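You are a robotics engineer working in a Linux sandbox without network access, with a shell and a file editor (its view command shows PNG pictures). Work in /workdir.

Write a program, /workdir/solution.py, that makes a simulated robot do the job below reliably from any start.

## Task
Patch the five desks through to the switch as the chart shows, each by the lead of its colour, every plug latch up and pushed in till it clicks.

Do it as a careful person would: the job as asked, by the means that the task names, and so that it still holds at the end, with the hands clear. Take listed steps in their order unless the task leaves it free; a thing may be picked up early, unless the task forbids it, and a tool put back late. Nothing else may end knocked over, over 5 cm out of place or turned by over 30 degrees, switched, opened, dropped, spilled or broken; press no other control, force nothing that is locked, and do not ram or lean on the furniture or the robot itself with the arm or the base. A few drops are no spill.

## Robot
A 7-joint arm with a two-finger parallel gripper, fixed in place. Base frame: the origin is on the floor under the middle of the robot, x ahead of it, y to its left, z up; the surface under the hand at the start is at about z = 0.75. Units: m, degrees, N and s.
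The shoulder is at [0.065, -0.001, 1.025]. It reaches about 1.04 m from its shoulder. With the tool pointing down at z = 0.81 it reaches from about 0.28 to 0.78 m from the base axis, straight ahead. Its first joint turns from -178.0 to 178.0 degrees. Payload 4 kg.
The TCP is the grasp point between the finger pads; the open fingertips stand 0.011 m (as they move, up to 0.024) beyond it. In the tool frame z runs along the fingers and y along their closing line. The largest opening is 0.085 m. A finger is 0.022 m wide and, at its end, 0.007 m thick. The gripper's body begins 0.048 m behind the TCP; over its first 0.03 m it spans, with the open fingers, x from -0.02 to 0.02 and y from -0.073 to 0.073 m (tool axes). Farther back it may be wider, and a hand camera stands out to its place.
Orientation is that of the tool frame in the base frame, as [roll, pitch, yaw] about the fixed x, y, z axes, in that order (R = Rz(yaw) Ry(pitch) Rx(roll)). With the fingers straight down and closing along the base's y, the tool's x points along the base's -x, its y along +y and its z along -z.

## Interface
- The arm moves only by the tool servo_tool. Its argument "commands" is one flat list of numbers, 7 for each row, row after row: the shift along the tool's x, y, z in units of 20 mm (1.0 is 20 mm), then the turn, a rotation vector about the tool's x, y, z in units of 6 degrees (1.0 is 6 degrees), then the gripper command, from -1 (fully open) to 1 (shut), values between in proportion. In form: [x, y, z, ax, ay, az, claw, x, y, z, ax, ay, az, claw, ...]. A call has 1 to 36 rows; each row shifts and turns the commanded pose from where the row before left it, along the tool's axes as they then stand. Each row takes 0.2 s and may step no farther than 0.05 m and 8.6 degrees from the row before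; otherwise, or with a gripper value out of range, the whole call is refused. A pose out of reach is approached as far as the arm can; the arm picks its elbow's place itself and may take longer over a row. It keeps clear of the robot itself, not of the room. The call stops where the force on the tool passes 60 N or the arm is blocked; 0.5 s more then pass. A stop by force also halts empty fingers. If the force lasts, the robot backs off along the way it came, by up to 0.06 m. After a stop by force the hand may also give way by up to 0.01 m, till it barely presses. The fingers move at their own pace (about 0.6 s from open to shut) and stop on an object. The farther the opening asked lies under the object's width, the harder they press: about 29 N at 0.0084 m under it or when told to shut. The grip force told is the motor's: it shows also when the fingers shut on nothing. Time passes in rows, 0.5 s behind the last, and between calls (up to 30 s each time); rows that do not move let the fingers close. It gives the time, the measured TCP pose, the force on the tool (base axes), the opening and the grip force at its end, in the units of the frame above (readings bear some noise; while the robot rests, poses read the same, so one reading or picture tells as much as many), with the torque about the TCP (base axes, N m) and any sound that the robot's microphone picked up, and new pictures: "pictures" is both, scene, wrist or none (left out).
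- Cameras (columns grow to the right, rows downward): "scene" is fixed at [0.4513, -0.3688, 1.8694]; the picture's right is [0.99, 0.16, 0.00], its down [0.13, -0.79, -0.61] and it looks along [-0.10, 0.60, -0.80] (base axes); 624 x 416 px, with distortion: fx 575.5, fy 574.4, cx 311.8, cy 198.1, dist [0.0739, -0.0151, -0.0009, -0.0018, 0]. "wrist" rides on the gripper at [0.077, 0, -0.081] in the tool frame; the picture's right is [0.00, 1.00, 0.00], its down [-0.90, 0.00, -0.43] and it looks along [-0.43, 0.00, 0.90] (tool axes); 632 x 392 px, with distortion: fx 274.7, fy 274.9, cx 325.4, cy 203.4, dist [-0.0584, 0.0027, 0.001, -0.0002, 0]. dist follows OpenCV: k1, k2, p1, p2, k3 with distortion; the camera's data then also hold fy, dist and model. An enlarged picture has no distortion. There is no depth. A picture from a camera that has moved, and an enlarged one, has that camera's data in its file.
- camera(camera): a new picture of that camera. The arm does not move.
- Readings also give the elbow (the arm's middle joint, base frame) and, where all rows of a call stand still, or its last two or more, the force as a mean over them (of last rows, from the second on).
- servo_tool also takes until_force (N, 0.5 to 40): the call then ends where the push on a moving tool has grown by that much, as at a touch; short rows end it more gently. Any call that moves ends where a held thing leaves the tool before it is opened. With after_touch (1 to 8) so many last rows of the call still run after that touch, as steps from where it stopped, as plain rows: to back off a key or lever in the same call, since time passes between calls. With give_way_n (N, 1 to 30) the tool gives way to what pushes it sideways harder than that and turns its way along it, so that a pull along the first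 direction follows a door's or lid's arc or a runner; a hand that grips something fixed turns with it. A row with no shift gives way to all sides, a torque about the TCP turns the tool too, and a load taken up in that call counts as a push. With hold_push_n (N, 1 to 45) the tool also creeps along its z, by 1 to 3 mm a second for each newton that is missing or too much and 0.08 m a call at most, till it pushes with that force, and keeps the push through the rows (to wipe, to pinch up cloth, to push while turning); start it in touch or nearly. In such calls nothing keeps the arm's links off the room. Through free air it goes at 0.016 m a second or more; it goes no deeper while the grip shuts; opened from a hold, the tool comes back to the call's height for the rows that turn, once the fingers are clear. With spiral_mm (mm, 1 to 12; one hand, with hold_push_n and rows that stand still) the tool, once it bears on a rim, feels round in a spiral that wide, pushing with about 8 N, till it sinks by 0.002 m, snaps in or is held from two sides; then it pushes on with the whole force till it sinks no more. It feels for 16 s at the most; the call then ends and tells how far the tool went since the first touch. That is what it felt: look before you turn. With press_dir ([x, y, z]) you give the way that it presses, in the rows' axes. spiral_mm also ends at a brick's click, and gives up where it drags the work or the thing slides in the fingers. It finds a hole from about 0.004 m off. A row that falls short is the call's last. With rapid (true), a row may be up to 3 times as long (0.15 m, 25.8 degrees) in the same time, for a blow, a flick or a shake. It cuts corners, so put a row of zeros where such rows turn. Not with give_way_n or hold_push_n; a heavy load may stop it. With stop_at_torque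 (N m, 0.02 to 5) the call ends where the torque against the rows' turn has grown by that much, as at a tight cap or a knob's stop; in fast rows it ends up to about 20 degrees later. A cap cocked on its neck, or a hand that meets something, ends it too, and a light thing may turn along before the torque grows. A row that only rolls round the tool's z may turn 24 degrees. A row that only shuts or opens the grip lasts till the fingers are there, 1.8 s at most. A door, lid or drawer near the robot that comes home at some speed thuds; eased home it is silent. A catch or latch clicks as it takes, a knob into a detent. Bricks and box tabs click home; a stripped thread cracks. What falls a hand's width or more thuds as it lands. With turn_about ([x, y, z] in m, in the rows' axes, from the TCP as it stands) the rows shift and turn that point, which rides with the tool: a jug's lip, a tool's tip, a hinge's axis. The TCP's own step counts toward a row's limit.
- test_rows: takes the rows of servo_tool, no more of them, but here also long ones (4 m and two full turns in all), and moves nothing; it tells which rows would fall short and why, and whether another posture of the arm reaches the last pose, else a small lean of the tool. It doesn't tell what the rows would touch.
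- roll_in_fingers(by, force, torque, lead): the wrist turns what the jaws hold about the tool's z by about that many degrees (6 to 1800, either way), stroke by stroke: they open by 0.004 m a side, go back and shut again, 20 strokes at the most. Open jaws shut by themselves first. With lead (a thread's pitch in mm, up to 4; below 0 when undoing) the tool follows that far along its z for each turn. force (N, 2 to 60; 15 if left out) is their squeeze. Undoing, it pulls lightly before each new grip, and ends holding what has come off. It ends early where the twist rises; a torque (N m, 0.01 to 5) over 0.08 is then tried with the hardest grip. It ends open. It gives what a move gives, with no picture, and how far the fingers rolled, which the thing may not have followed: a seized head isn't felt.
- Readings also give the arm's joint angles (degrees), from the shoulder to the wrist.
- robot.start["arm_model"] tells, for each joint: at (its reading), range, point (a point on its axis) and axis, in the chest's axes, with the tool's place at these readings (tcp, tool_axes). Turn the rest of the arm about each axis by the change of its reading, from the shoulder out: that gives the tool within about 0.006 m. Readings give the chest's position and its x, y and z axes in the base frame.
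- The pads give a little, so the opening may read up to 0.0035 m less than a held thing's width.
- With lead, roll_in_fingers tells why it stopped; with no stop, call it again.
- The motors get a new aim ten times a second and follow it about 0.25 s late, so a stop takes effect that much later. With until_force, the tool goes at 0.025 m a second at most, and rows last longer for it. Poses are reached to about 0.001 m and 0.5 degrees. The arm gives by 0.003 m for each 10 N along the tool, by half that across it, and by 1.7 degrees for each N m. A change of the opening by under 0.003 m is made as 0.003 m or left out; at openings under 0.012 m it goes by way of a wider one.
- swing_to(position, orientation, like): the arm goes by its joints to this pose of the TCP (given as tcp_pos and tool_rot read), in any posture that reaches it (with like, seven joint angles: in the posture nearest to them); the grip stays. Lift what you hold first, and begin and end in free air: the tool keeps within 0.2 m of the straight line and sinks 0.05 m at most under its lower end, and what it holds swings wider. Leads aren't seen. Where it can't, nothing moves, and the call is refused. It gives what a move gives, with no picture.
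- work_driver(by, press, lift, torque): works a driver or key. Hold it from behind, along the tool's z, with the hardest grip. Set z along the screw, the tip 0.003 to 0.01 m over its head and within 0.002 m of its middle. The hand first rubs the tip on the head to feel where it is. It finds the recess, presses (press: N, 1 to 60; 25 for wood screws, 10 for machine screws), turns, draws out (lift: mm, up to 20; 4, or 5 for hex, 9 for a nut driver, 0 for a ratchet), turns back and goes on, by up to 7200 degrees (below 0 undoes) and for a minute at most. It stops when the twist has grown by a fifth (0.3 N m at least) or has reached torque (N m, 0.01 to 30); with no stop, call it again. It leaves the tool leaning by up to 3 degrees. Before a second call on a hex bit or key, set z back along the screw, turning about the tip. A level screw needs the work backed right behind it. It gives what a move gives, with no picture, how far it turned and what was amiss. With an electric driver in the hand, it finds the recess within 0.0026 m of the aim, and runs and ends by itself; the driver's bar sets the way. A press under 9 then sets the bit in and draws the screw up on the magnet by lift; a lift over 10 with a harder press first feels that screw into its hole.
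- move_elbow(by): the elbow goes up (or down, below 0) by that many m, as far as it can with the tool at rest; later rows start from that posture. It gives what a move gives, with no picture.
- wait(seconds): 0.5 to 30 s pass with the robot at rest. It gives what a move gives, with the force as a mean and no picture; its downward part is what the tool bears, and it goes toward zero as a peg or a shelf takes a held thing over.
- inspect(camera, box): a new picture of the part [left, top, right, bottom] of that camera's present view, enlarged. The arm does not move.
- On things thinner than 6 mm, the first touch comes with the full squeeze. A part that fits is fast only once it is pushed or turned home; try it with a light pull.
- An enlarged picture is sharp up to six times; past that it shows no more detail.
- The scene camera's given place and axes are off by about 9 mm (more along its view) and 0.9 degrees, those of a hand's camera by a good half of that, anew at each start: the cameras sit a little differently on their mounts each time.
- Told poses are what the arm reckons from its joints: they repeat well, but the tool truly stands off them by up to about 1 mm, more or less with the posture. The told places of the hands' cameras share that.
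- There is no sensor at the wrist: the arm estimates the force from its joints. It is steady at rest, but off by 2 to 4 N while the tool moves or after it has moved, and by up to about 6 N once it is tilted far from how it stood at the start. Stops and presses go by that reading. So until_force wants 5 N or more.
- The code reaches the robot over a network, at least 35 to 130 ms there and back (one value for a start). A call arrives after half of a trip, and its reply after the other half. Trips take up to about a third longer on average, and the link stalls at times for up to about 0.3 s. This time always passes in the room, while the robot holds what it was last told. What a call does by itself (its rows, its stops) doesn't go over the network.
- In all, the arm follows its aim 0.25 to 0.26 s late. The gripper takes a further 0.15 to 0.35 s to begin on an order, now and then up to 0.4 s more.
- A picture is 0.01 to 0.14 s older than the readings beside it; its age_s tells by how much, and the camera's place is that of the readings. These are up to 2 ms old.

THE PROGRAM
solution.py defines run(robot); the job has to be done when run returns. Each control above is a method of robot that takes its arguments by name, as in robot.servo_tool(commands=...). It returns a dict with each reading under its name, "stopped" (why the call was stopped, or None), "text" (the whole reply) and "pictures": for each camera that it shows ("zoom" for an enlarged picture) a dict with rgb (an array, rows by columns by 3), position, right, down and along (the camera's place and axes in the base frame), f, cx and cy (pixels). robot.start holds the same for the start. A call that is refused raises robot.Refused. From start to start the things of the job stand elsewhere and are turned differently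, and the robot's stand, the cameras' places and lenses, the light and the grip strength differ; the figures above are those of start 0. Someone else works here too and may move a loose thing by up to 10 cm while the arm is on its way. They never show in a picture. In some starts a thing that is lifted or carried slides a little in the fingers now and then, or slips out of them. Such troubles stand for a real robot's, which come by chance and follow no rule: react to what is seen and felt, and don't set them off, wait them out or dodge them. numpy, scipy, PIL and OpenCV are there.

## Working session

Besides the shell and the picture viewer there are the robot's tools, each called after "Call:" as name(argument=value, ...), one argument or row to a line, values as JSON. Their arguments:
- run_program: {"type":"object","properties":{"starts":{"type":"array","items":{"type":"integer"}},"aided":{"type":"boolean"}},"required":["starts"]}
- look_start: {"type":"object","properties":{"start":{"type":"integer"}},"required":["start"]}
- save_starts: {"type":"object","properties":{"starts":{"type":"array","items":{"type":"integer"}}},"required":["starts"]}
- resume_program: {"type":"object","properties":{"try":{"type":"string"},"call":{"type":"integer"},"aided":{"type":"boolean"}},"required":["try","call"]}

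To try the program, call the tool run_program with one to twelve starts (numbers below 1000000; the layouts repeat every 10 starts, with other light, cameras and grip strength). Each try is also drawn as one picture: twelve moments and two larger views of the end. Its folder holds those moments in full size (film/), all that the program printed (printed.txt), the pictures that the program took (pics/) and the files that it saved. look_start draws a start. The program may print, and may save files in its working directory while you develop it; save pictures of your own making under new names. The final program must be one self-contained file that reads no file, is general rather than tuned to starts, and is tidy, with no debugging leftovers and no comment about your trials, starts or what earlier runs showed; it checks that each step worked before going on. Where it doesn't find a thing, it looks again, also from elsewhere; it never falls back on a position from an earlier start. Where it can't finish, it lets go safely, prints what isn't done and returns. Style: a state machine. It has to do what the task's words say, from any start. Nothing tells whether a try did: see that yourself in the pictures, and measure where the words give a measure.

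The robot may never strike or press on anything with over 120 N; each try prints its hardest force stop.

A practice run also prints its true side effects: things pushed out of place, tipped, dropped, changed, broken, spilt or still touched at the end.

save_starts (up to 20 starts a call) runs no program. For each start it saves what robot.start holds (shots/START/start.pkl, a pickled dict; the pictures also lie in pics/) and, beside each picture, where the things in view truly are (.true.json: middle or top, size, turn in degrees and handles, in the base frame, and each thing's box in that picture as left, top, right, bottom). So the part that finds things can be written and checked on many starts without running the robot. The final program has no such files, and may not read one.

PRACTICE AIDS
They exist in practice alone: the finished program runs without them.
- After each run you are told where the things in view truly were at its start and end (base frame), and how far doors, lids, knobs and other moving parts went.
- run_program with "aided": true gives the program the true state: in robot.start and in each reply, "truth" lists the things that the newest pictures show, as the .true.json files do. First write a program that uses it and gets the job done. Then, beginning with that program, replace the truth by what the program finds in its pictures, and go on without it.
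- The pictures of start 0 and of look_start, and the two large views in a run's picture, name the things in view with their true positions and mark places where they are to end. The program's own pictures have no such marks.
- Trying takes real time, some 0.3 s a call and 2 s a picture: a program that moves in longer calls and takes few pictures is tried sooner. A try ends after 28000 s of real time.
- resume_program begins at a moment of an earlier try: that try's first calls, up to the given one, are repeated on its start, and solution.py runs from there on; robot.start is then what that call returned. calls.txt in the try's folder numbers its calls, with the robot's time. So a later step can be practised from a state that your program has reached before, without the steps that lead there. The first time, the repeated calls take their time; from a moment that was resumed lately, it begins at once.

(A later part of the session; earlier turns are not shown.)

```bash
cd /workdir && cat src/h_job.py
```

```text
STANDOFF = 19 * MM
PLAY, UNLATCHED = 1.2 * MM, 2.5 * MM  # How far out a plug may seem when it is home, and when it surely isn't.
IN_FINGERS = np.array([0.8 * MM, 1 * MM, 2 * MM, 0.005, 0.1, 0.005])  # How far off a held plug may sit.
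MAX_SURVEYS, MAX_ROUNDS, MAX_SHUNTS, MAX_HOISTS, MAX_PUSHES, MAX_FAULTS = 3, 50, 3, 4, 3, 8


class Caught(Exception):
    """A cable holds the hand."""


class State(Enum):
    SURVEY = auto()
    CALIBRATE = auto()
    READ = auto()
    CHOOSE = auto()
    SHUNT = auto()
    PICK = auto()
    HOIST = auto()
    INSPECT = auto()
    GRIP = auto()
    LIFT = auto()
    CARRY = auto()
    ALIGN = auto()
    ENTER = auto()
    PUSH = auto()
    RELEASE = auto()
    TUG = auto()
    TOW = auto()
    REGRIP = auto()
    SET_DOWN = auto()
    PUT_BACK = auto()
    LET_GO = auto()
    TURN_OVER = auto()
    CHECK = auto()
    RETIRE = auto()
    DONE = auto()


@dataclass(eq=False)
class Socket:
    """A jack that the chart wants filled."""
    lead: int
    box: Box
    index: int
    name: str
    filled: bool = False
    clicked: bool = False
    pushes: int = 0
    play: float = PLAY

    def seat(self):
        return Plug(self.lead, self.box.port(self.index, back=SEATED - NOSE[0]), self.box.axes)

    @property
    def lean(self):
        """How the hand has to lean to push a plug in here."""
        return lean_for(self.box.port(self.index, 50 * MM), self.box.heading)

    def vacate(self):
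        self.filled, self.clicked, self.pushes, self.play = False, False, 0, PLAY


class Job:
    def __init__(self, robot):
        self.robot = robot
        self.arm = Arm(robot)
        self.eye = Eye(robot, self.arm)
        self.boxes, self.views, self.sockets, self.snags = [], [], [], []
        self.surveys, self.rounds, self.searches, self.faults = 0, 0, 0, 0
        self.chosen = None
        self.tries, self.shunts, self.hoists, self.laid_out = Counter(), Counter(), Counter(), set()
        self.over, self.turnings, self.tows = defaultdict(set), defaultdict(list), defaultdict(list)

    def run(self):
        state = State.SURVEY
        while state is not State.DONE:
            try:
                state = self.step(state)
            except Exception as trouble:
                state = self.recover(state, trouble)
        if not self.sockets:
            print("Not done: the boxes or the chart could not be made out.")
        for socket in self.sockets:
            if not socket.filled:
                print("Not done:", socket.name)

    def step(self, state):
        return getattr(self, state.name.lower())()

    def recover(self, state, trouble):
        """After a refused call or a picture that made no sense: lets go safely and starts afresh."""
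        print(f"{state.name} was given up: {trouble!r}")
        self.faults += 1
        self.arm.aim_here()
        if state is State.RETIRE:
            return State.DONE
        if self.chosen:
            self.snags.append(self.chosen)
        if state in (State.LIFT, State.CARRY, State.ALIGN, State.TURN_OVER):
            return State.SET_DOWN
        return State.LET_GO

    # Finding the boxes and reading the chart.

    def survey(self):
        """Sweeps the table for the two boxes; each further sweep looks from elsewhere."""
        self.surveys += 1
        if self.surveys > MAX_SURVEYS:
            return State.RETIRE
        self.arm.open_to(OPEN)
        if self.arm.joints[5] > 0 or self.surveys > 1:
            self.arm.reset_posture()
        self.boxes, self.views = [], []
        start = bearing(self.arm.pos - SHOULDER)
        reach, lean, distance = ((0.6, 15, 0.38), (0.7, 25, 0.42), (0.5, 5, 0.4))[self.surveys - 1]
        for azimuth in sorted(range(-35 - 10 * self.surveys, 96 + 10 * self.surveys, 30), key=lambda a: abs(a - start)):
            self.eye.face(SHOULDER * [1, 1, 0] + level_axes(azimuth) @ [reach, 0, TABLE_Z + BOX_HEIGHT], azimuth, lean, distance)
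            for box in find_boxes(self.eye.shoot()):
                if all(np.linalg.norm(box.foot - other.foot) > 0.1 for other in self.boxes):
                    self.boxes.append(box)
            if len(self.boxes) == 2:
                self.boxes.sort(key=lambda box: -bearing(box.foot))
                return State.CALIBRATE
        return State.SURVEY

    def calibrate(self):
        for k, turn, lean, distance, slant in [(0, 0, 25, 0.27, 15), (0, 80, 0, 0.28, 12), (0, -65, 5, 0.30, 12),
                                               (1, -90, 0, 0.28, 12), (1, 0, 30, 0.27, 15), (1, 60, 5, 0.30, 12)]:
            box = self.boxes[k]
            self.eye.face(box.foot + UP * 45 * MM, box.heading + turn + 5 * (self.surveys - 1), lean, distance, slant)
            view = self.eye.shoot(box.marks(), 20)
            self.views.append((view, bright_quads(view)))
            self.eye.mount, self.boxes, counts, miss = calibrate(self.views, self.boxes, self.eye.mount)
        self.say("calibrated", counts, miss)
        return State.READ if min(counts) >= 2 * PORTS and miss < 0.6 else State.SURVEY

    def read(self):
        """Reads the labels and the chart, from one place after another, till they agree."""
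        bench = self.bench = Bench(self.boxes)
        views = [view for view, _ in self.views]
        self.stand_back()
        white = bench.survey_table(self.eye.shoot())
        ahead, left, _ = bench.axes.T
        for side, lean, distance in ((0, 40, 0.42), (0.03, 50, 0.42), (-0.06, 45, 0.4), (0, 35, 0.48)):
            for box in self.boxes:
                box.names = read_labels(views, box)
            middle = bench.spot(0.17, side, 0.14)
            self.eye.face(middle, bench.heading, lean, distance)
            rows = read_chart(self.eye.shoot(rectangle(middle, left * 0.2, ahead * 0.06 + UP * 0.12)), white, self.boxes)
            self.say("chart", bench.depth, [(a, round(b), c) for a, b, c in rows])
            self.sockets = self.sockets_for(rows)
            if self.sockets:
                self.palette = Palette(white, [hue for _, hue, _ in rows])
                return State.CHOOSE
            for box in self.boxes:
                self.eye.face(box.port(2.5, BOX_HEIGHT, LABEL_BACK), box.heading, lean - 30, 0.28)
                views.append(self.eye.shoot(box.marks(), 20))
        return State.SURVEY

    def sockets_for(self, rows):
        """The jacks that the chart's rows name; none unless each row joins one box to the other."""
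        names = [name for desk, _, port in rows for name in (desk, port)]
        if len(rows) != LEADS or None in names or len(set(names)) < len(names):
            return []
        for boxes in (self.boxes, self.boxes[::-1]):
            if all(box.names.count(name) == 1 for box, name in zip(boxes * LEADS, names)):
                return [Socket(lead, box, box.names.index(name), f"{colour_name(hue)} lead in {name}")
                        for lead, (desk, hue, port) in enumerate(rows) for box, name in zip(boxes, (desk, port))]
        return []

    # Choosing a plug.

    def withdraw(self, to, heading, lean):
        """Moves the empty hand away from its work, feeling for a cable that has caught on a finger."""
        guard = {"until_force": 11} if len(self.seated()) > 1 else {}
        for _ in range(3):
            arrived = self.arm.travel(to, heading, lean, **guard)
            if not self.arm.stopped:
                return arrived
            self.unhook()
        raise Caught

    def unhook(self):
        """Opens wide and passes over the jacks: there the cable's own pull draws it off the finger."""
        arm, bench = self.arm, self.bench
        side = np.clip(bench.aside(arm.aim), -0.1, 0.1)
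        self.say("unhook", (arm.aim - bench.middle) @ bench.axes / MM, arm.force @ bench.axes)
        arm.line(bench.spot(-0.06, side, 0.11), until_force=20)
        if arm.pos[2] > bench.table + 0.08:
            arm.open_to(FULL_GAP)
            arm.line(bench.spot(0.02, side, 0.11), until_force=20)
            arm.line(bench.above(arm.aim, 0.28), until_force=11)
            arm.open_to(OPEN)

    def stand_back(self, side=0.0):
        """Takes the hand high above the table, from where the camera sees all of it."""
        arm, bench = self.arm, self.bench
        pose = within_reach(bench.spot(-0.165, side, 0.35), bench.heading, -6), bench.heading, -6
        if arm.aim[2] < bench.table + 0.125:
            self.withdraw(bench.above(arm.aim, 0.13), arm.heading, arm.lean)
        if not self.withdraw(*pose) or abs(arm.joints[2]) > 120 or arm.joints[5] > 0:
            arm.reset_posture()
            arm.travel(*pose)
        if abs(arm.joints[2]) > 70:
            arm.raise_elbow()

    def seated(self):
        return [socket.seat() for socket in self.sockets if socket.filled]

    def anchor(self, lead):
        """The lead's plug that is in its jack already, or None."""
        return next((plug for plug in self.seated() if plug.lead == lead), None)

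    def overview(self, leads):
        """Maps the table and finds the loose plugs of these leads.  Where a cable runs out of sight,
        it looks from that side, too."""
        def picture(left):
            return self.eye.shoot(rectangle(bench.spot(-0.15, left), bench.axes[:, 1] * 0.14, bench.axes[:, 0] * 0.16))

        def find_plugs():
            self.plan = Plan(views, self.palette, bench, self.seated(), bench.spot(-0.15, side), bench.axes, (0.24, 0.62), MM)
            return {lead: self.plan.loose_plugs(lead) for lead in leads}

        bench, side = self.bench, (0, 0.15, -0.15)[self.searches % 3]
        self.stand_back(side)
        views = [picture(side + 0.12), picture(side - 0.12), self.eye.shoot()]
        loose = find_plugs()
        lost = [bench.aside(plug.cable[-1]) for plugs in loose.values() for plug in plugs if len(plug.cable) * LINK < 0.58 * CABLE_LENGTH]
        for flank in {np.sign(left) for left in lost if abs(left) > 0.36}:
            self.stand_back(flank * 0.24)
            views.insert(2, picture(flank * 0.47))
        return find_plugs() if len(views) > 3 else loose

    def failures(self, plug):
        """How often the plug has been tried in vain where it lies now.  Out of reach counts as once."""
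        out_of_reach = not can_reach(plug.pos, plug.heading) or self.bench.to_edge(plug.pos) < 0
        tries = sum(old.lead == plug.lead and np.linalg.norm(old.pos - plug.pos) < 15 * MM for old in self.snags)
        return 2 * tries + 1 if out_of_reach else tries

    def snag(self, state):
        self.snags.append(self.chosen)
        return state

    def sidings(self, lead, plugs):
        """Where the lead may wait: first where it lies, then where it can be drawn to."""
        poor = sum(6 * bool(hemmed_in(self.plan, plug.pos, plug.heading) or self.failures(plug)) for plug in plugs)
        sidings = [Siding(outline_of(plugs), poor)]
        if len(plugs) == 2 and self.shunts[lead] < MAX_SHUNTS:
            burden = set.union(*map(self.plan.on_top, plugs)) - {HIDDEN}
            for siding in plan_sidings(self.plan, plugs, [plug for plug in self.loose if plug.lead != lead]):
                siding.cost += 5 * len(burden) + 1.5 * self.shunts[lead]
                sidings.append(siding)
        return sidings

    def schedule(self, loose):
        """The order in which the leads get least in each other's way, and for each lead the places
        where it may wait, the best first."""
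        def arrange(order):
            own, chosen = {}, {}
            for k, lead in enumerate(order):
                exposed = np.linalg.norm([exposures[first, lead] for first in order[:k]], axis=0).sum(-1) if k else 0
                own[lead] = efforts[lead] + exposed + 8 * k * bool(self.anchor(lead) or lead in self.laid_out) - 12 * k * (self.tries[lead] // 6)
                chosen[lead] = own[lead].argmin()
            costs = dict(own)
            for k, lead in 2 * list(enumerate(order)):
                costs[lead] = (own[lead] + sum(jostles[first, lead][chosen[first]] for first in order[:k])
                               + sum(jostles[lead, later][:, chosen[later]] for later in order[k + 1:]))
                chosen[lead] = costs[lead].argmin()
            return (sum(own[lead][chosen[lead]] for lead in order)
                    + sum(jostles[first, later][chosen[first], chosen[later]] for first, later in combinations(order, 2))), costs

        sidings = {lead: self.sidings(lead, plugs) for lead, plugs in loose.items()}
        efforts = {lead: np.array([siding.cost for siding in sidings[lead]], float) for lead in loose}
        exposures, jostles = {}, {}
        for first, later in permutations(loose, 2):
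            seats = [socket.seat() for socket in self.sockets if socket.lead == first]
            weight = 1 + any(brink(self.bench, plug) is not None for plug in loose[later])
            woven = any(later in self.over[lead] for lead in self.over[later])
            exposures[first, later] = weight * exposure(self.bench, seats, np.array([siding.outline[:2] for siding in sidings[later]]), woven)
            jostles[first, later] = jostling(sidings[first], sidings[later], later in self.over[first])
        nearest_first = sorted(loose, key=lambda lead: min(self.bench.room(plug.pos) for plug in loose[lead]))
        _, costs = min(map(arrange, permutations(nearest_first)), key=lambda arrangement: arrangement[0])
        self.say("order", tuple(costs), [round(float(np.min(c)), 1) for c in costs.values()], [round(float(c[0]), 1) for c in costs.values()], list(self.over.items()))
        return {lead: [sidings[lead][k] for k in np.argsort(cost)] for lead, cost in costs.items()}

    def choose(self):
        self.rounds += 1
        empty = [socket for socket in self.sockets if not socket.filled]
        if not empty or self.rounds > MAX_ROUNDS:
            return State.CHECK
        loose = self.overview({socket.lead for socket in empty})
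        self.searches = 0 if all(loose.values()) else self.searches + 1
        loose = {lead: plugs for lead, plugs in loose.items() if plugs}
        if not loose:
            return State.CHOOSE
        self.loose, self.doubted = [plug for plugs in loose.values() for plug in plugs], []
        for lead, plugs in loose.items():
            # A crossing that was seen once counts for as long as the two leads touch.
            self.over[lead] = self.over[lead].union(*map(self.plan.on_top, plugs)) & self.plan.touching(lead) & set(loose)
        order = self.schedule(loose)
        moves = [(lead, sidings[0]) for lead, sidings in order.items() if sidings[0].path and lead not in self.laid_out]
        if moves:
            self.move = min(moves, key=lambda move: (len(self.over[move[0]]), move[1].cost))
            return State.SHUNT
        # A lead that is woven into a half-patched one gets one end plugged in before it can be hauled away.
        first = next(iter(order))
        woven = self.over[first] if self.anchor(first) else ()
        lead = next((lead for lead in order if lead in woven and not self.anchor(lead) and self.tries[lead] < 4), first)
< truncated lines 309-500 >
... and not self.pinned and not self.lead_through(self.arch_from(anchor.at(TAIL))):
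            # The cable runs under another after all: go on low.
            arm.line(bench.above(arm.aim, max(HOVER, arm.aim[2] - bench.table - 0.15)))
        goal = bench.above(pos, HOVER), socket.box.heading
        points, turn = round_about(bench, self.ends, pos), arm.turn_to(*goal)
        self.say("detour", *[np.round((p - bench.middle) @ bench.axes[:, :2] / MM).astype(int).tolist() for p in points])
        self.lead_through([(point, arm.heading + turn * (k + 1) / len(points)) for k, point in enumerate(points)])
        for rise in (40 * MM, -20 * MM, None):
            if self.lead_through([goal], 18):
                break
            self.say("held back", (arm.aim - bench.middle) @ bench.axes / MM, arm.force @ bench.axes)
            if rise is None or arm.gap < BOOT[2]:
                return State.PUT_BACK
            # Cables that bind on each other come free when they are slackened and drawn on another line.
            back = bench.above(arm.aim - unit((pos - arm.aim) * [1, 1, 0]) * 0.05 - bench.axes[:, 0] * 0.03, HOVER + rise)
            self.lead_through([(back, arm.heading)])
        if self.askew:
            return State.TURN_OVER
        if arm.line(pos, axes, step=0.015, rest=2):
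            self.say("carried", arm.force @ socket.box.axes, arm.gap)
            return State.ALIGN
        return self.snag(State.SET_DOWN)

    # Plugging it in.

    def align(self):
        """Measures the plug in the fingers and the jack in one picture."""
        arm, box = self.arm, self.socket.box
        guess = self.in_hand()
        frame = rectangle(self.jack, box.axes[:, 1] * 13 * MM, UP * 15 * MM)
        view = self.eye.shoot(np.vstack([guess.hull(4 * MM), frame]))
        leads = self.palette.classify(view)
        for rough in (fit_plug(view, leads, guess, 2 * IN_FINGERS, reach=6 * MM), guess):
            nose = nose_tip(view, rough)
            if nose is not None:
                break
        plug = fit_plug(view, leads, guess, IN_FINGERS, nose=nose, start=rough)
        jack = locate_jack(view, box, self.socket.index)
        self.say("align", plug, (plug.pos - guess.pos) @ guess.axes / MM, nose is not None, jack is not None and (jack - self.jack) @ box.axes / MM, 0.0)
        if plug.score < 0.25 or not self.holds_plug():
            return State.SET_DOWN
        pitch = Rotation.from_matrix(tool_axes(0) @ arm.axes.T @ plug.axes).as_rotvec(degrees=True)[1]
        self.held = arm.axes.T @ (plug.pos - arm.pos), tool_axes(0, pitch).T
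        self.sight = arm.axes.T @ unit(plug.at(NOSE[0]) - view.pos)
        if jack is not None:
            self.jack = jack
        if abs(pitch - self.socket.lean) > 17 or not hand_is_clear(self.plan, *self.pose_at(SEATED - 4 * MM), arm.gap, 0):
            return State.SET_DOWN
        return State.ENTER

    def enter(self):
        """Brings the nose into the jack's mouth."""
        arm, ahead = self.arm, self.socket.box.axes[:, 0]
        arm.heard = ""
        arm.line(*self.pose_at(-5 * MM), step=6 * MM)
        arm.touch(ahead * (SEATED + 8 * MM), 8)
        met = self.depth()
        self.say("met", met)
        if self.holds_plug() and met < 3 * MM:
            self.misses += 1
            if self.misses == 1 and -10 * MM < met < -1.2 * MM:
                # The picture gave the nose's line of sight; the touch tells how far along it the nose is.
                self.held = self.held[0] - self.sight * met / (arm.axes @ self.sight @ ahead), self.held[1]
                arm.line(arm.aim - ahead * 5 * MM, rest=0)
                return State.ENTER
            arm.press(ahead, 15, 10, spiral_mm=3)
            self.say("spiral", self.depth())
            if self.depth() > 3 * MM:
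                self.square_up()
        if self.holds_plug() and self.depth() > 2.5 * MM:
            return State.PUSH
        arm.line(*self.pose_at(-STANDOFF), step=8 * MM, rest=2)
        return State.ALIGN if self.misses < 4 and self.holds_plug() else State.SET_DOWN

    def square_up(self):
        """Feeling for the mouth leaves the plug askew: turns it square about its nose."""
        depth = self.depth()
        self.jack = self.in_hand().at(NOSE[0]) - self.socket.box.axes[:, 0] * depth
        self.arm.line(*self.pose_at(depth - 0.5 * MM))

    def push(self):
        """Presses harder and harder till the latch clicks, then once more to the stop."""
        arm, socket = self.arm, self.socket
        ahead = socket.box.axes[:, 0]
        for force in (17, 24, 31, 38, 45)[:5 if socket.pushes and not socket.clicked else 4]:
            arm.press(ahead, force, 9)
            self.say("pressed", force, self.depth(), arm.force @ socket.box.axes, arm.heard)
            if "snap" in arm.heard:
                arm.press(ahead, force, 5)
                break
        arm.relax(ahead)
        self.say("home", self.depth(), arm.force @ socket.box.axes)
        socket.pushes += 1
        return State.RELEASE if socket.clicked or "snap" in arm.heard or socket.pushes < MAX_PUSHES else State.TUG

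    def tug(self):
        """A plug that gives no click either comes out again, or its latch holds after all."""
        if self.arm.line(*self.pose_at(-STANDOFF), step=4 * MM, until_force=20):
            self.socket.vacate()
            return State.SET_DOWN
        self.socket.clicked, self.socket.play = True, math.inf
        return State.PUSH if self.holds_plug() else State.RELEASE

    def release(self):
        arm, socket = self.arm, self.socket
        arm.open_to(OPEN)
        arm.line(arm.aim - socket.box.axes[:, 0] * 3 * MM + UP * 5 * MM, rest=0)
        socket.clicked |= "snap" in arm.heard
        self.withdraw(self.bench.above(arm.aim, HOVER), socket.box.heading, socket.lean)
        if self.judge(socket):
            return State.REGRIP
        if socket.filled:
            self.snags.clear()
        return State.CHOOSE

    def judge(self, socket):
        """Looks at the jack, up to three times, and notes whether it is done.  True if its plug
        wants another push."""
        seat = socket.seat()
        for side, turn in ((0, 0), (25 * MM, 15), (-25 * MM, -15)):
            self.withdraw(*self.overlook(seat.at(0, side), socket.box.heading + turn))
            view = self.eye.shoot(seat.hull(12 * MM))
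            leads = self.palette.classify(view)
            paint_hull(leads, view.project(block(seat.pos, seat.axes, [NOSE[0] - SEATED, -0.03, 8 * MM], [0.06, 0.03, 0.03])), BARE)
            # Behind the boot's front half the table shows, and the lead's other plug may lie there.
            paint_hull(leads, view.project(block(seat.pos, seat.axes, [-0.07, -0.03, 0], [-4 * MM, 0.03, 0])), LEADS)
            plug = fit_plug(view, leads, seat, np.array([6 * MM, 1.5 * MM, 0.3 * MM, 0.02, 0.03, 0.05]), reach=5 * MM)
            self.say("seat", plug, (plug.pos - seat.pos) @ seat.axes / MM, 0.0 if latch_roll(view, leads, plug) is None else 0.002)
            if plug.score > 0.26:
                break
        else:
            socket.vacate()
            return False
        self.socket, self.plug = socket, plug
        short = (seat.pos - plug.pos) @ seat.axes[:, 0]
        socket.clicked &= short < max(UNLATCHED, socket.play)
        if socket.clicked:
            socket.filled = short < socket.play
            socket.play = max(PLAY, short + 0.8 * MM) if socket.filled else UNLATCHED
        else:
            socket.filled = short < 0.8 * MM and socket.pushes > 1 and latch_roll(view, leads, plug) is not None
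        return not socket.filled

    def regrip(self):
        """Takes hold of a plug that sits in its jack, but not home."""
        arm, socket, plug = self.arm, self.socket, self.plug
        pos = plug.at(-5 * MM, 0, -4 * MM) - tool_axes(socket.box.heading, socket.lean)[:, 2] * TIP
        arm.heard = ""
        arm.travel(self.bench.above(pos, HOVER), socket.box.heading, socket.lean)
        if arm.line(pos, step=10 * MM, until_force=8):
            arm.open_to(0)
        if self.holds_plug():
            self.held = arm.axes.T @ (plug.pos - arm.pos), tool_axes(0, socket.lean).T
            self.jack = socket.box.port(socket.index)
            return State.PUSH
        socket.pushes += 1
        if socket.pushes <= MAX_PUSHES:
            return State.RELEASE
        arm.open_to(OPEN)
        return State.CHOOSE

    # Getting at plugs that lie badly.

    def hover_over(self, grasp):
        self.arm.rise_to(self.bench.table + HOVER)
        self.arm.travel(self.bench.above(grasp.pos, HOVER), grasp.heading, grasp.lean)

    def pinch(self, grasp, spot):
        """Looks for the cable that was seen at this spot from afar, and grips it.  True if the
        fingers hold it, and it alone."""
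        self.hover_over(grasp)
        view, (ahead, left, _), across = self.eye.shoot(), level_axes(grasp.heading).T, np.arange(-25, 25, 0.5) * MM
        shift = self.plan.parallax(spot)
        line = grid(self.bench.above(spot + shift, CABLE_WIDTH / 2), left, across, ahead, np.zeros(1))
        seen = across[view.sample(line, np.float32(self.palette.classify(view) == self.plug.lead))[0] > 0.5]
        if not len(seen):
            return False
        shift += left * seen[np.abs(seen - min(seen, key=abs)) < 1.2 * CABLE_WIDTH].mean()
        height = self.come_down(replace(grasp, pos=grasp.pos + shift))
        if abs(height) < 5.5 * MM:
            self.arm.line(self.arm.aim + UP * 0.6 * MM, rest=0)
            self.arm.open_to(0)
        self.say("touched", height, "shut", self.arm.gap, shift @ left)
        return 0.55 < self.arm.gap / CABLE_WIDTH < 1.5

    def tow(self):
        """Draws a plug that the fingers can't get at into the open by its cable."""
        arm, earlier = self.arm, self.tows[self.plug.lead]
        vain = [spot for pos, spot in earlier if np.linalg.norm(pos - self.plug.pos) < 25 * MM]
        if len(vain) % 2:
            self.plug.cable = other_way_round(self.plug.cable)
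        tow = plan_tow(self.plan, self.plug, self.others, vain)
        self.say("tow", tow and ((tow[0].pos - self.bench.middle) @ self.bench.axes / MM, ("PULL", "SWING")[len(tow[2]) - 2], (tow[2][-1][0] - self.bench.middle) @ self.bench.axes / MM, round(tow[2][-1][1] - tow[0].heading)))
        if tow is None:
            return self.snag(State.CHOOSE)
        grasp, spot, path = tow
        earlier.append((self.plug.pos, spot))
        if self.pinch(grasp, spot):
            for to, heading in path:
                if not arm.travel(to, heading, step=10 * MM, spin=6, until_force=9):
                    break
            if hand_is_clear(self.plan, self.bench.above(arm.aim, TIP), arm.aim_axes, grasp.gap):
                arm.touch(self.bench.above(arm.aim, TIP - 5 * MM) - arm.aim)
        arm.open_to(grasp.gap)
        return self.snag(State.CHOOSE)

    def free_place(self, heading, fronts, roll=0.0):
        """A clear bit of table near the hand and a heading near this one, to lay the held plug down with
        that roll.  `fronts` are the millimetres that it may lie in front of the boxes."""
        bench, near, anchor = self.bench, self.arm.aim, self.anchor(self.plug.lead)
        image = np.where(self.plan.leads == self.plug.lead, 0, clutter(self.plan, self.others))
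        places = bench.spot(0, bench.aside(near), BOOT[2]) + patch(-np.array(fronts), range(-126, 127, 14)) @ bench.axes.T
        edge = brink(bench, self.chosen)

        def cost(pos, turned):
            if anchor:
                risk = 20 * (np.linalg.norm(pos - anchor.pos) > 0.8 * CABLE_LENGTH)
            else:
                # A lead that hangs over the edge mustn't be paid out any farther.
                risk = edge is not None and max(0, np.linalg.norm(self.chosen.pos - edge) + 0.05 - np.linalg.norm(pos - edge)) / (5 * MM)
            wrist = -WRIST * rolled_axes(turned, 0, roll)[:, 2]
            strain = max(0, wrist @ bench.axes[:, 0] - 0.1, wrist[:2] @ unit((pos - SHOULDER)[:2]) - 0.13, 0.3 - np.linalg.norm(pos + wrist - SHOULDER))
            return (crowding(self.plan, image, pos, turned) + np.linalg.norm((pos - near)[:2]) / 0.08 + abs(turned - heading) / 50
                    + risk + strain / (5 * MM))

        return min(product(places, heading + np.arange(-80, 81, 20)), key=lambda place: cost(*place))

    def lay_down(self, pos, heading, roll=0.0):
        arm, height = self.arm, HOVER - 10 * MM
        arm.rise_to(self.bench.table + height)
        arm.travel(self.bench.above(pos, height), heading, arm.lean, step=0.02, spin=6, until_force=12)
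        if arm.stopped:
            roll = 0
        axes = rolled_axes(arm.heading, arm.lean, roll)
        arm.line(arm.aim + (arm.aim_axes - axes) @ self.held[0], axes, until_force=15)
        arm.touch(-UP * (arm.aim[2] - self.bench.table))

    def set_down(self):
        """Lays the held plug on a free bit of table."""
        if self.arm.gap > 3 * MM:
            self.lay_down(*self.free_place(self.arm.heading, range(90, 190, 14)))
        return State.LET_GO

    def put_back(self):
        """Takes a plug whose cable is caught back to where it lay."""
        if self.arm.gap > 3 * MM:
            self.lay_down(self.grasp.pos, self.grasp.heading)
        return self.snag(State.LET_GO)

    def let_go(self):
        if self.faults <= MAX_FAULTS + 1:
            self.arm.open_to(OPEN)
        if self.faults > MAX_FAULTS:
            return State.RETIRE
        return State.CHOOSE if self.sockets else State.SURVEY

    def turn_over(self):
        """Lays the held plug down on an edge, so that it tips toward latch up.  Upside down, it is
        rolled against the last time."""
        arm, rolls = self.arm, self.turnings[self.plug.lead]
        rolls.append(-math.copysign(60, rolls[-1] if rolls and self.askew == 180 else self.askew))
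        self.say("turn", self.askew, rolls)
        self.lay_down(*self.free_place(arm.heading, (130, 145, 160), rolls[-1]), rolls[-1])
        arm.open_to(OPEN + 6 * MM)
        arm.line(arm.aim - arm.aim_axes[:, 2] * 30 * MM, step=6 * MM, until_force=11)
        arm.line(self.bench.above(arm.aim, HOVER), until_force=11)
        return State.CHOOSE if len(rolls) % 4 else self.snag(State.CHOOSE)

    # Finishing.

    def check(self):
        """A last look at every plug, as later work may have loosened one."""
        self.stand_back()
        for socket in sorted(self.sockets, key=lambda s: bearing(s.seat().pos)):
            if socket.filled and self.judge(socket) and self.rounds <= MAX_ROUNDS:
                return State.REGRIP
        done = all(socket.filled for socket in self.sockets)
        return State.RETIRE if done or self.rounds > MAX_ROUNDS else State.CHOOSE

    def retire(self):
        if self.sockets:
            self.stand_back()
        return State.DONE

    def say(self, *what):
        pass


def run(robot):
    Job(robot).run()
```

```bash
cd /workdir && sed -n 305,502p src/h_job.py
```

```text
        # A lead that is woven into a half-patched one gets one end plugged in before it can be hauled away.
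        first = next(iter(order))
        woven = self.over[first] if self.anchor(first) else ()
        lead = next((lead for lead in order if lead in woven and not self.anchor(lead) and self.tries[lead] < 4), first)
        self.tries[lead] += 1
        self.move = next(((lead, siding) for siding in order[lead] if siding.path), None)
        plugs, sockets = loose[lead], sorted((s for s in empty if s.lead == lead), key=lambda s: -bearing(s.box.foot))
        # The left plug of a pair goes to the left box, so that the lead isn't crossed.
        if len(plugs) == 2:
            self.pairs = list(zip(max(permutations(plugs), key=lambda pair: winding(*pair)), sockets))
        else:
            self.pairs = list(product(plugs, sockets))
        return State.PICK

    def shunt(self):
        """Sets the shut fingers down inside a lead's bend, and draws it to where the patched leads
        won't come to lie on its plugs."""
        arm, (lead, siding) = self.arm, self.move
        self.shunts[lead] += 1
        self.say("shunt", lead, (siding.path[0].pos - self.bench.middle) @ self.bench.axes / MM, (siding.path[-1].pos - self.bench.middle) @ self.bench.axes / MM, round(siding.path[-1].heading - siding.path[0].heading), round(siding.path[-1].lean), ((siding.outline[:2] - self.bench.middle) @ self.bench.axes[:, :2] / MM).ravel())
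        shift = self.plan.parallax(siding.path[0].pos)
        self.hover_over(siding.path[0])
        height = self.come_down(replace(siding.path[0], pos=siding.path[0].pos + shift))
        self.say("touched", height)
        if abs(height) < 2.5 * MM:
            path = siding.path + siding.path[-2:-1]
            arm.follow([(hook.pos + shift + UP * (height + 0.7 * MM), hook.axes) for hook in path], until_force=9)
        arm.line(arm.aim + UP * 40 * MM, step=10 * MM, until_force=11)
        arm.open_to(OPEN)
        return State.CHOOSE

    def pick(self):
        """Of the lead's plugs, the one that gives least trouble.  Else the one on the side of the
        boxes, as its cable needn't cross the other."""
        self.plug, self.socket = min(self.pairs, key=lambda pair: (
            self.failures(pair[0]), not pair[0].score, pair[0] in self.doubted, -self.bench.to_edge(pair[0].pos)))
        plug, lead = self.plug, self.plug.lead
        self.chosen, self.others = plug, [other for other in self.loose if other is not plug]
        self.ends = [plug, *(other for other in self.others if other.lead == lead)]
        self.pinned = bool(self.over[lead] or self.plan.on_top(plug, 0.1))
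        bend = find_bend(self.ends)
        # A bend that is dragged far pushes the other plug under the patched leads or off the table.
        dragged = bend and lead not in self.laid_out and drag_of(bend[0], self.socket.seat().pos) > 60 * MM
        overturned = all(end in self.doubted for end in self.ends)
        if bend and self.hoists[lead] < MAX_HOISTS and not self.over[lead] and (dragged or overturned or self.failures(plug)):
            self.hoisting = plan_hoist(self.plan, self.ends, [other for other in self.others if other.lead != lead],
                                       [socket.seat().pos for _, socket in self.pairs], overturned)
            self.say("hoist", round(drag_of(bend[0], self.socket.seat().pos) / MM), bool(self.hoisting) and (round(self.hoisting[0].lean), round(INFO[0], 1), np.round((INFO[1] - self.bench.middle) @ self.bench.axes[:, :2] / MM).astype(int).tolist(), round(INFO[2] - self.bench.heading)))
            if self.hoisting:
                return State.HOIST
        if self.failures(plug) % 2:
            return State.SHUNT if self.move else State.TOW
        return State.INSPECT

    def hoist(self):
        """Lifts a free lead by its bend, and lays it where each plug can be taken to its jack alone."""
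        arm, lead, (grasp, spot, path) = self.arm, self.plug.lead, self.hoisting
        self.hoists[lead] += 1
        if self.pinch(grasp, spot):
            for k, stop in enumerate(path):
                arm.travel(*stop, step=0.02, spin=6, **({"until_force": 9} if k in (0, 1, 2, len(path) - 1) else {}))
                if arm.stopped and k < 3:
                    arm.line(self.bench.above(grasp.pos, HOVER), grasp.axes)
                    arm.touch(-UP * HOVER)
                    break
            else:
                self.laid_out.add(lead)
        arm.open_to(grasp.gap)
        return State.CHOOSE

    def overlook(self, point, heading):
        """The stance that has the camera above the point and a little behind it."""
        lean = lean_for(self.bench.above(point + level_axes(heading)[:, 0] * 45 * MM, HOVER + 15 * MM), heading)
        return self.eye.stance(point, heading, lean, (self.bench.table + 0.196 - point[2]) / math.cos(math.radians(10 + lean)), 10)

    def inspect(self):
        """A close look, and the choice of a grasp."""
        plug = self.plug
        self.arm.travel(*self.overlook(plug.pos, plug.heading))
        view = self.eye.shoot(rectangle(plug.at(-15 * MM), plug.axes[:, 0] * 50 * MM, plug.axes[:, 1] * 50 * MM))
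        near = Plan([view], self.palette, self.bench, self.seated(), plug.pos, plug.axes, (80 * MM, 60 * MM), 0.5 * MM)
        doubt, likeness = (10 * MM, 0.9) if plug.score else (25 * MM, 0.7)
        found = [p for p in near.search(plug.lead)
                 if np.linalg.norm(p.pos - plug.pos) < doubt and p.axes[:, 0] @ plug.axes[:, 0] > likeness]
        if not found:
            return self.snag(State.CHOOSE if plug.score else State.PICK)
        leads = self.palette.classify(view)
        self.plug = fit_plug(view, leads, found[0], np.array([3 * MM, 3 * MM, 1 * MM, 0.02, 0.03, 0.1]))
        self.plug.cable = plug.cable
        self.covered = is_covered(near, self.plug)
        self.roll = latch_roll(view, leads, self.plug)
        if self.roll is None:
            self.roll = latch_side(view, self.plug) * (10 if self.covered else 120)
        # The fingers square a plug that is a little askew.  Across its corners they jam, and try again rolled farther.
        off = self.roll if abs(self.roll) < 48 else self.roll - math.copysign(90, self.roll)
        tilt = 0 if self.covered or abs(self.roll) > 90 else max(abs(off) - 12, 0)
        grasps = (plan_grasp(near, self.plug, self.others, self.socket.lean, math.copysign(tilt + more, off)) for more in (0, 20))
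        self.grasps = list(takewhile(bool, grasps))
        self.say("near", self.plug, "notch", self.roll * MM, "covered", self.covered, self.grasps[0] if self.grasps else None)
        if not self.grasps or self.plug.score < 0.3:
            return self.snag(State.PICK)
        if off != self.roll and len(self.pairs) > 1 and plug not in self.doubted:
            self.doubted.append(plug)
            return State.PICK
        return State.GRIP

    # Picking it up.

    def come_down(self, grasp):
        """Lowers the open fingers till they touch.  Returns how far that is above the table."""
        arm = self.arm
        arm.open_to(grasp.gap)
        if (arm.line(self.bench.above(grasp.landing, HOVER), grasp.axes, rest=0)
                and arm.line(grasp.landing + UP * 40 * MM, step=20 * MM)):
            arm.touch(-UP * 52 * MM, 7)
        return arm.pos[2] - grasp.pos[2]

    def grip(self):
        self.grasp = self.grasps.pop(0)
        arm, plug, grasp = self.arm, self.plug, self.grasp
        height = self.come_down(grasp)
        self.say("touched", height)
        if abs(height) > 6.5 * MM:
            return self.snag(State.CHOOSE)
        arm.line(grasp.pos + UP * (height + 0.8 * MM), step=6 * MM, until_force=10)
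        if abs(grasp.roll) > 15:
            # The lower finger rises as it shuts: let it bear on the table.
            arm.line(arm.aim - UP * (0.8 + abs(grasp.roll) / 25) * MM)
        arm.open_to(0)
        if arm.gap > 2 * BOOT[1] + 2 * MM and height < 3 * MM and abs(grasp.roll) <= 15:
            # A cable lies beside the boot: grip above it.
            arm.open_to(grasp.gap)
            arm.line(arm.aim + UP * 4.7 * MM)
            arm.open_to(0)
        self.say("shut", arm.gap, (arm.pos - grasp.pos) @ plug.axes)
        on_its_side = abs(arm.gap - 2 * BOOT[2]) < 0.8 * MM
        if abs(arm.gap - 2 * BOOT[1]) > 1.2 * MM and not on_its_side:
            jammed = arm.gap > 2 * BOOT[1]
            arm.open_to(grasp.gap)
            return State.GRIP if jammed and self.grasps else self.snag(State.CHOOSE)
        local = arm.axes.T @ (self.bench.above(plug.pos, BOOT[2] + abs(arm.axes[2, 1]) * 5 * MM) - arm.pos)
        self.held = local * [1, 0, 1], tool_axes(0, self.socket.lean).T
        if self.covered or grasp.run_up:
            back = arm.aim - plug.axes[:, 0] * 45 * MM + UP * 6 * MM
            if hand_is_clear(self.plan, back, arm.aim_axes, arm.gap):
                arm.line(back, step=10 * MM, rest=0)
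        self.askew = min((90, -90) if on_its_side else (0, 180), key=lambda askew: abs(wrap(grasp.roll + askew - self.roll)))
        return State.LIFT

    def lead_through(self, stops, force=12):
        """Carries the plug through points and headings.  False if its cable holds it back."""
        for to, heading in stops:
            self.arm.travel(to, heading, self.socket.lean, step=0.02, spin=6, until_force=force)
            if self.arm.stopped:
                return False
        return True

    def lift(self):
        if not self.lead_through([(self.bench.above(self.arm.aim, HOVER), self.arm.heading)], 16) or self.arm.gap < BOOT[2]:
            return State.PUT_BACK
        # A half-patched lead has no twist where it lies as it will in the end: its plug is turned there.
        return State.TURN_OVER if self.askew and not self.anchor(self.plug.lead) else State.CARRY

    def in_hand(self):
        return Plug(self.plug.lead, self.arm.pos + self.arm.axes @ self.held[0], self.arm.axes @ self.held[1])

    def holds_plug(self):
        return abs(self.arm.gap - 2 * BOOT[1]) < 3 * MM

    def pose_at(self, depth):
        """The tool's pose that has the held plug square to the jack, its tip that deep in it."""
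        box = self.socket.box
        axes = box.axes @ self.held[1].T
        return self.jack + box.axes[:, 0] * (depth - NOSE[0]) - axes @ self.held[0], axes

    def depth(self):
        return (self.in_hand().at(NOSE[0]) - self.jack) @ self.socket.box.axes[:, 0]

    def arch_from(self, anchor):
        """Points and headings that lift a half-patched lead off the table and lay it down from above."""
        arm, box = self.arm, self.socket.box
        ahead, left, _ = box.axes.T
        span = (self.jack - anchor) @ left
        side, lifted = np.sign(span), self.bench.above(arm.aim, 0.25) - anchor
        last = anchor + left * (span + side * 0.07) - ahead * 0.09 + UP * 0.09
        turn = arm.turn_to(last, box.heading + side * 45)
        return [(anchor + lifted * min(1, 0.85 * CABLE_LENGTH / np.linalg.norm(lifted)), arm.heading),
                (anchor + left * side * 0.1 - ahead * 0.15 + UP * 0.38, arm.heading + turn / 2), (last, arm.heading + turn)]

    def carry(self):
        arm, socket, bench = self.arm, self.socket, self.bench
        self.jack, self.misses = socket.box.port(socket.index), 0
        pos, axes = self.pose_at(-STANDOFF)
        anchor = self.anchor(socket.lead)
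        self.say("pinned", self.pinned and bool(anchor))
        if anchor and not self.pinned and not self.lead_through(self.arch_from(anchor.at(TAIL))):
            # The cable runs under another after all: go on low.
            arm.line(bench.above(arm.aim, max(HOVER, arm.aim[2] - bench.table - 0.15)))
```

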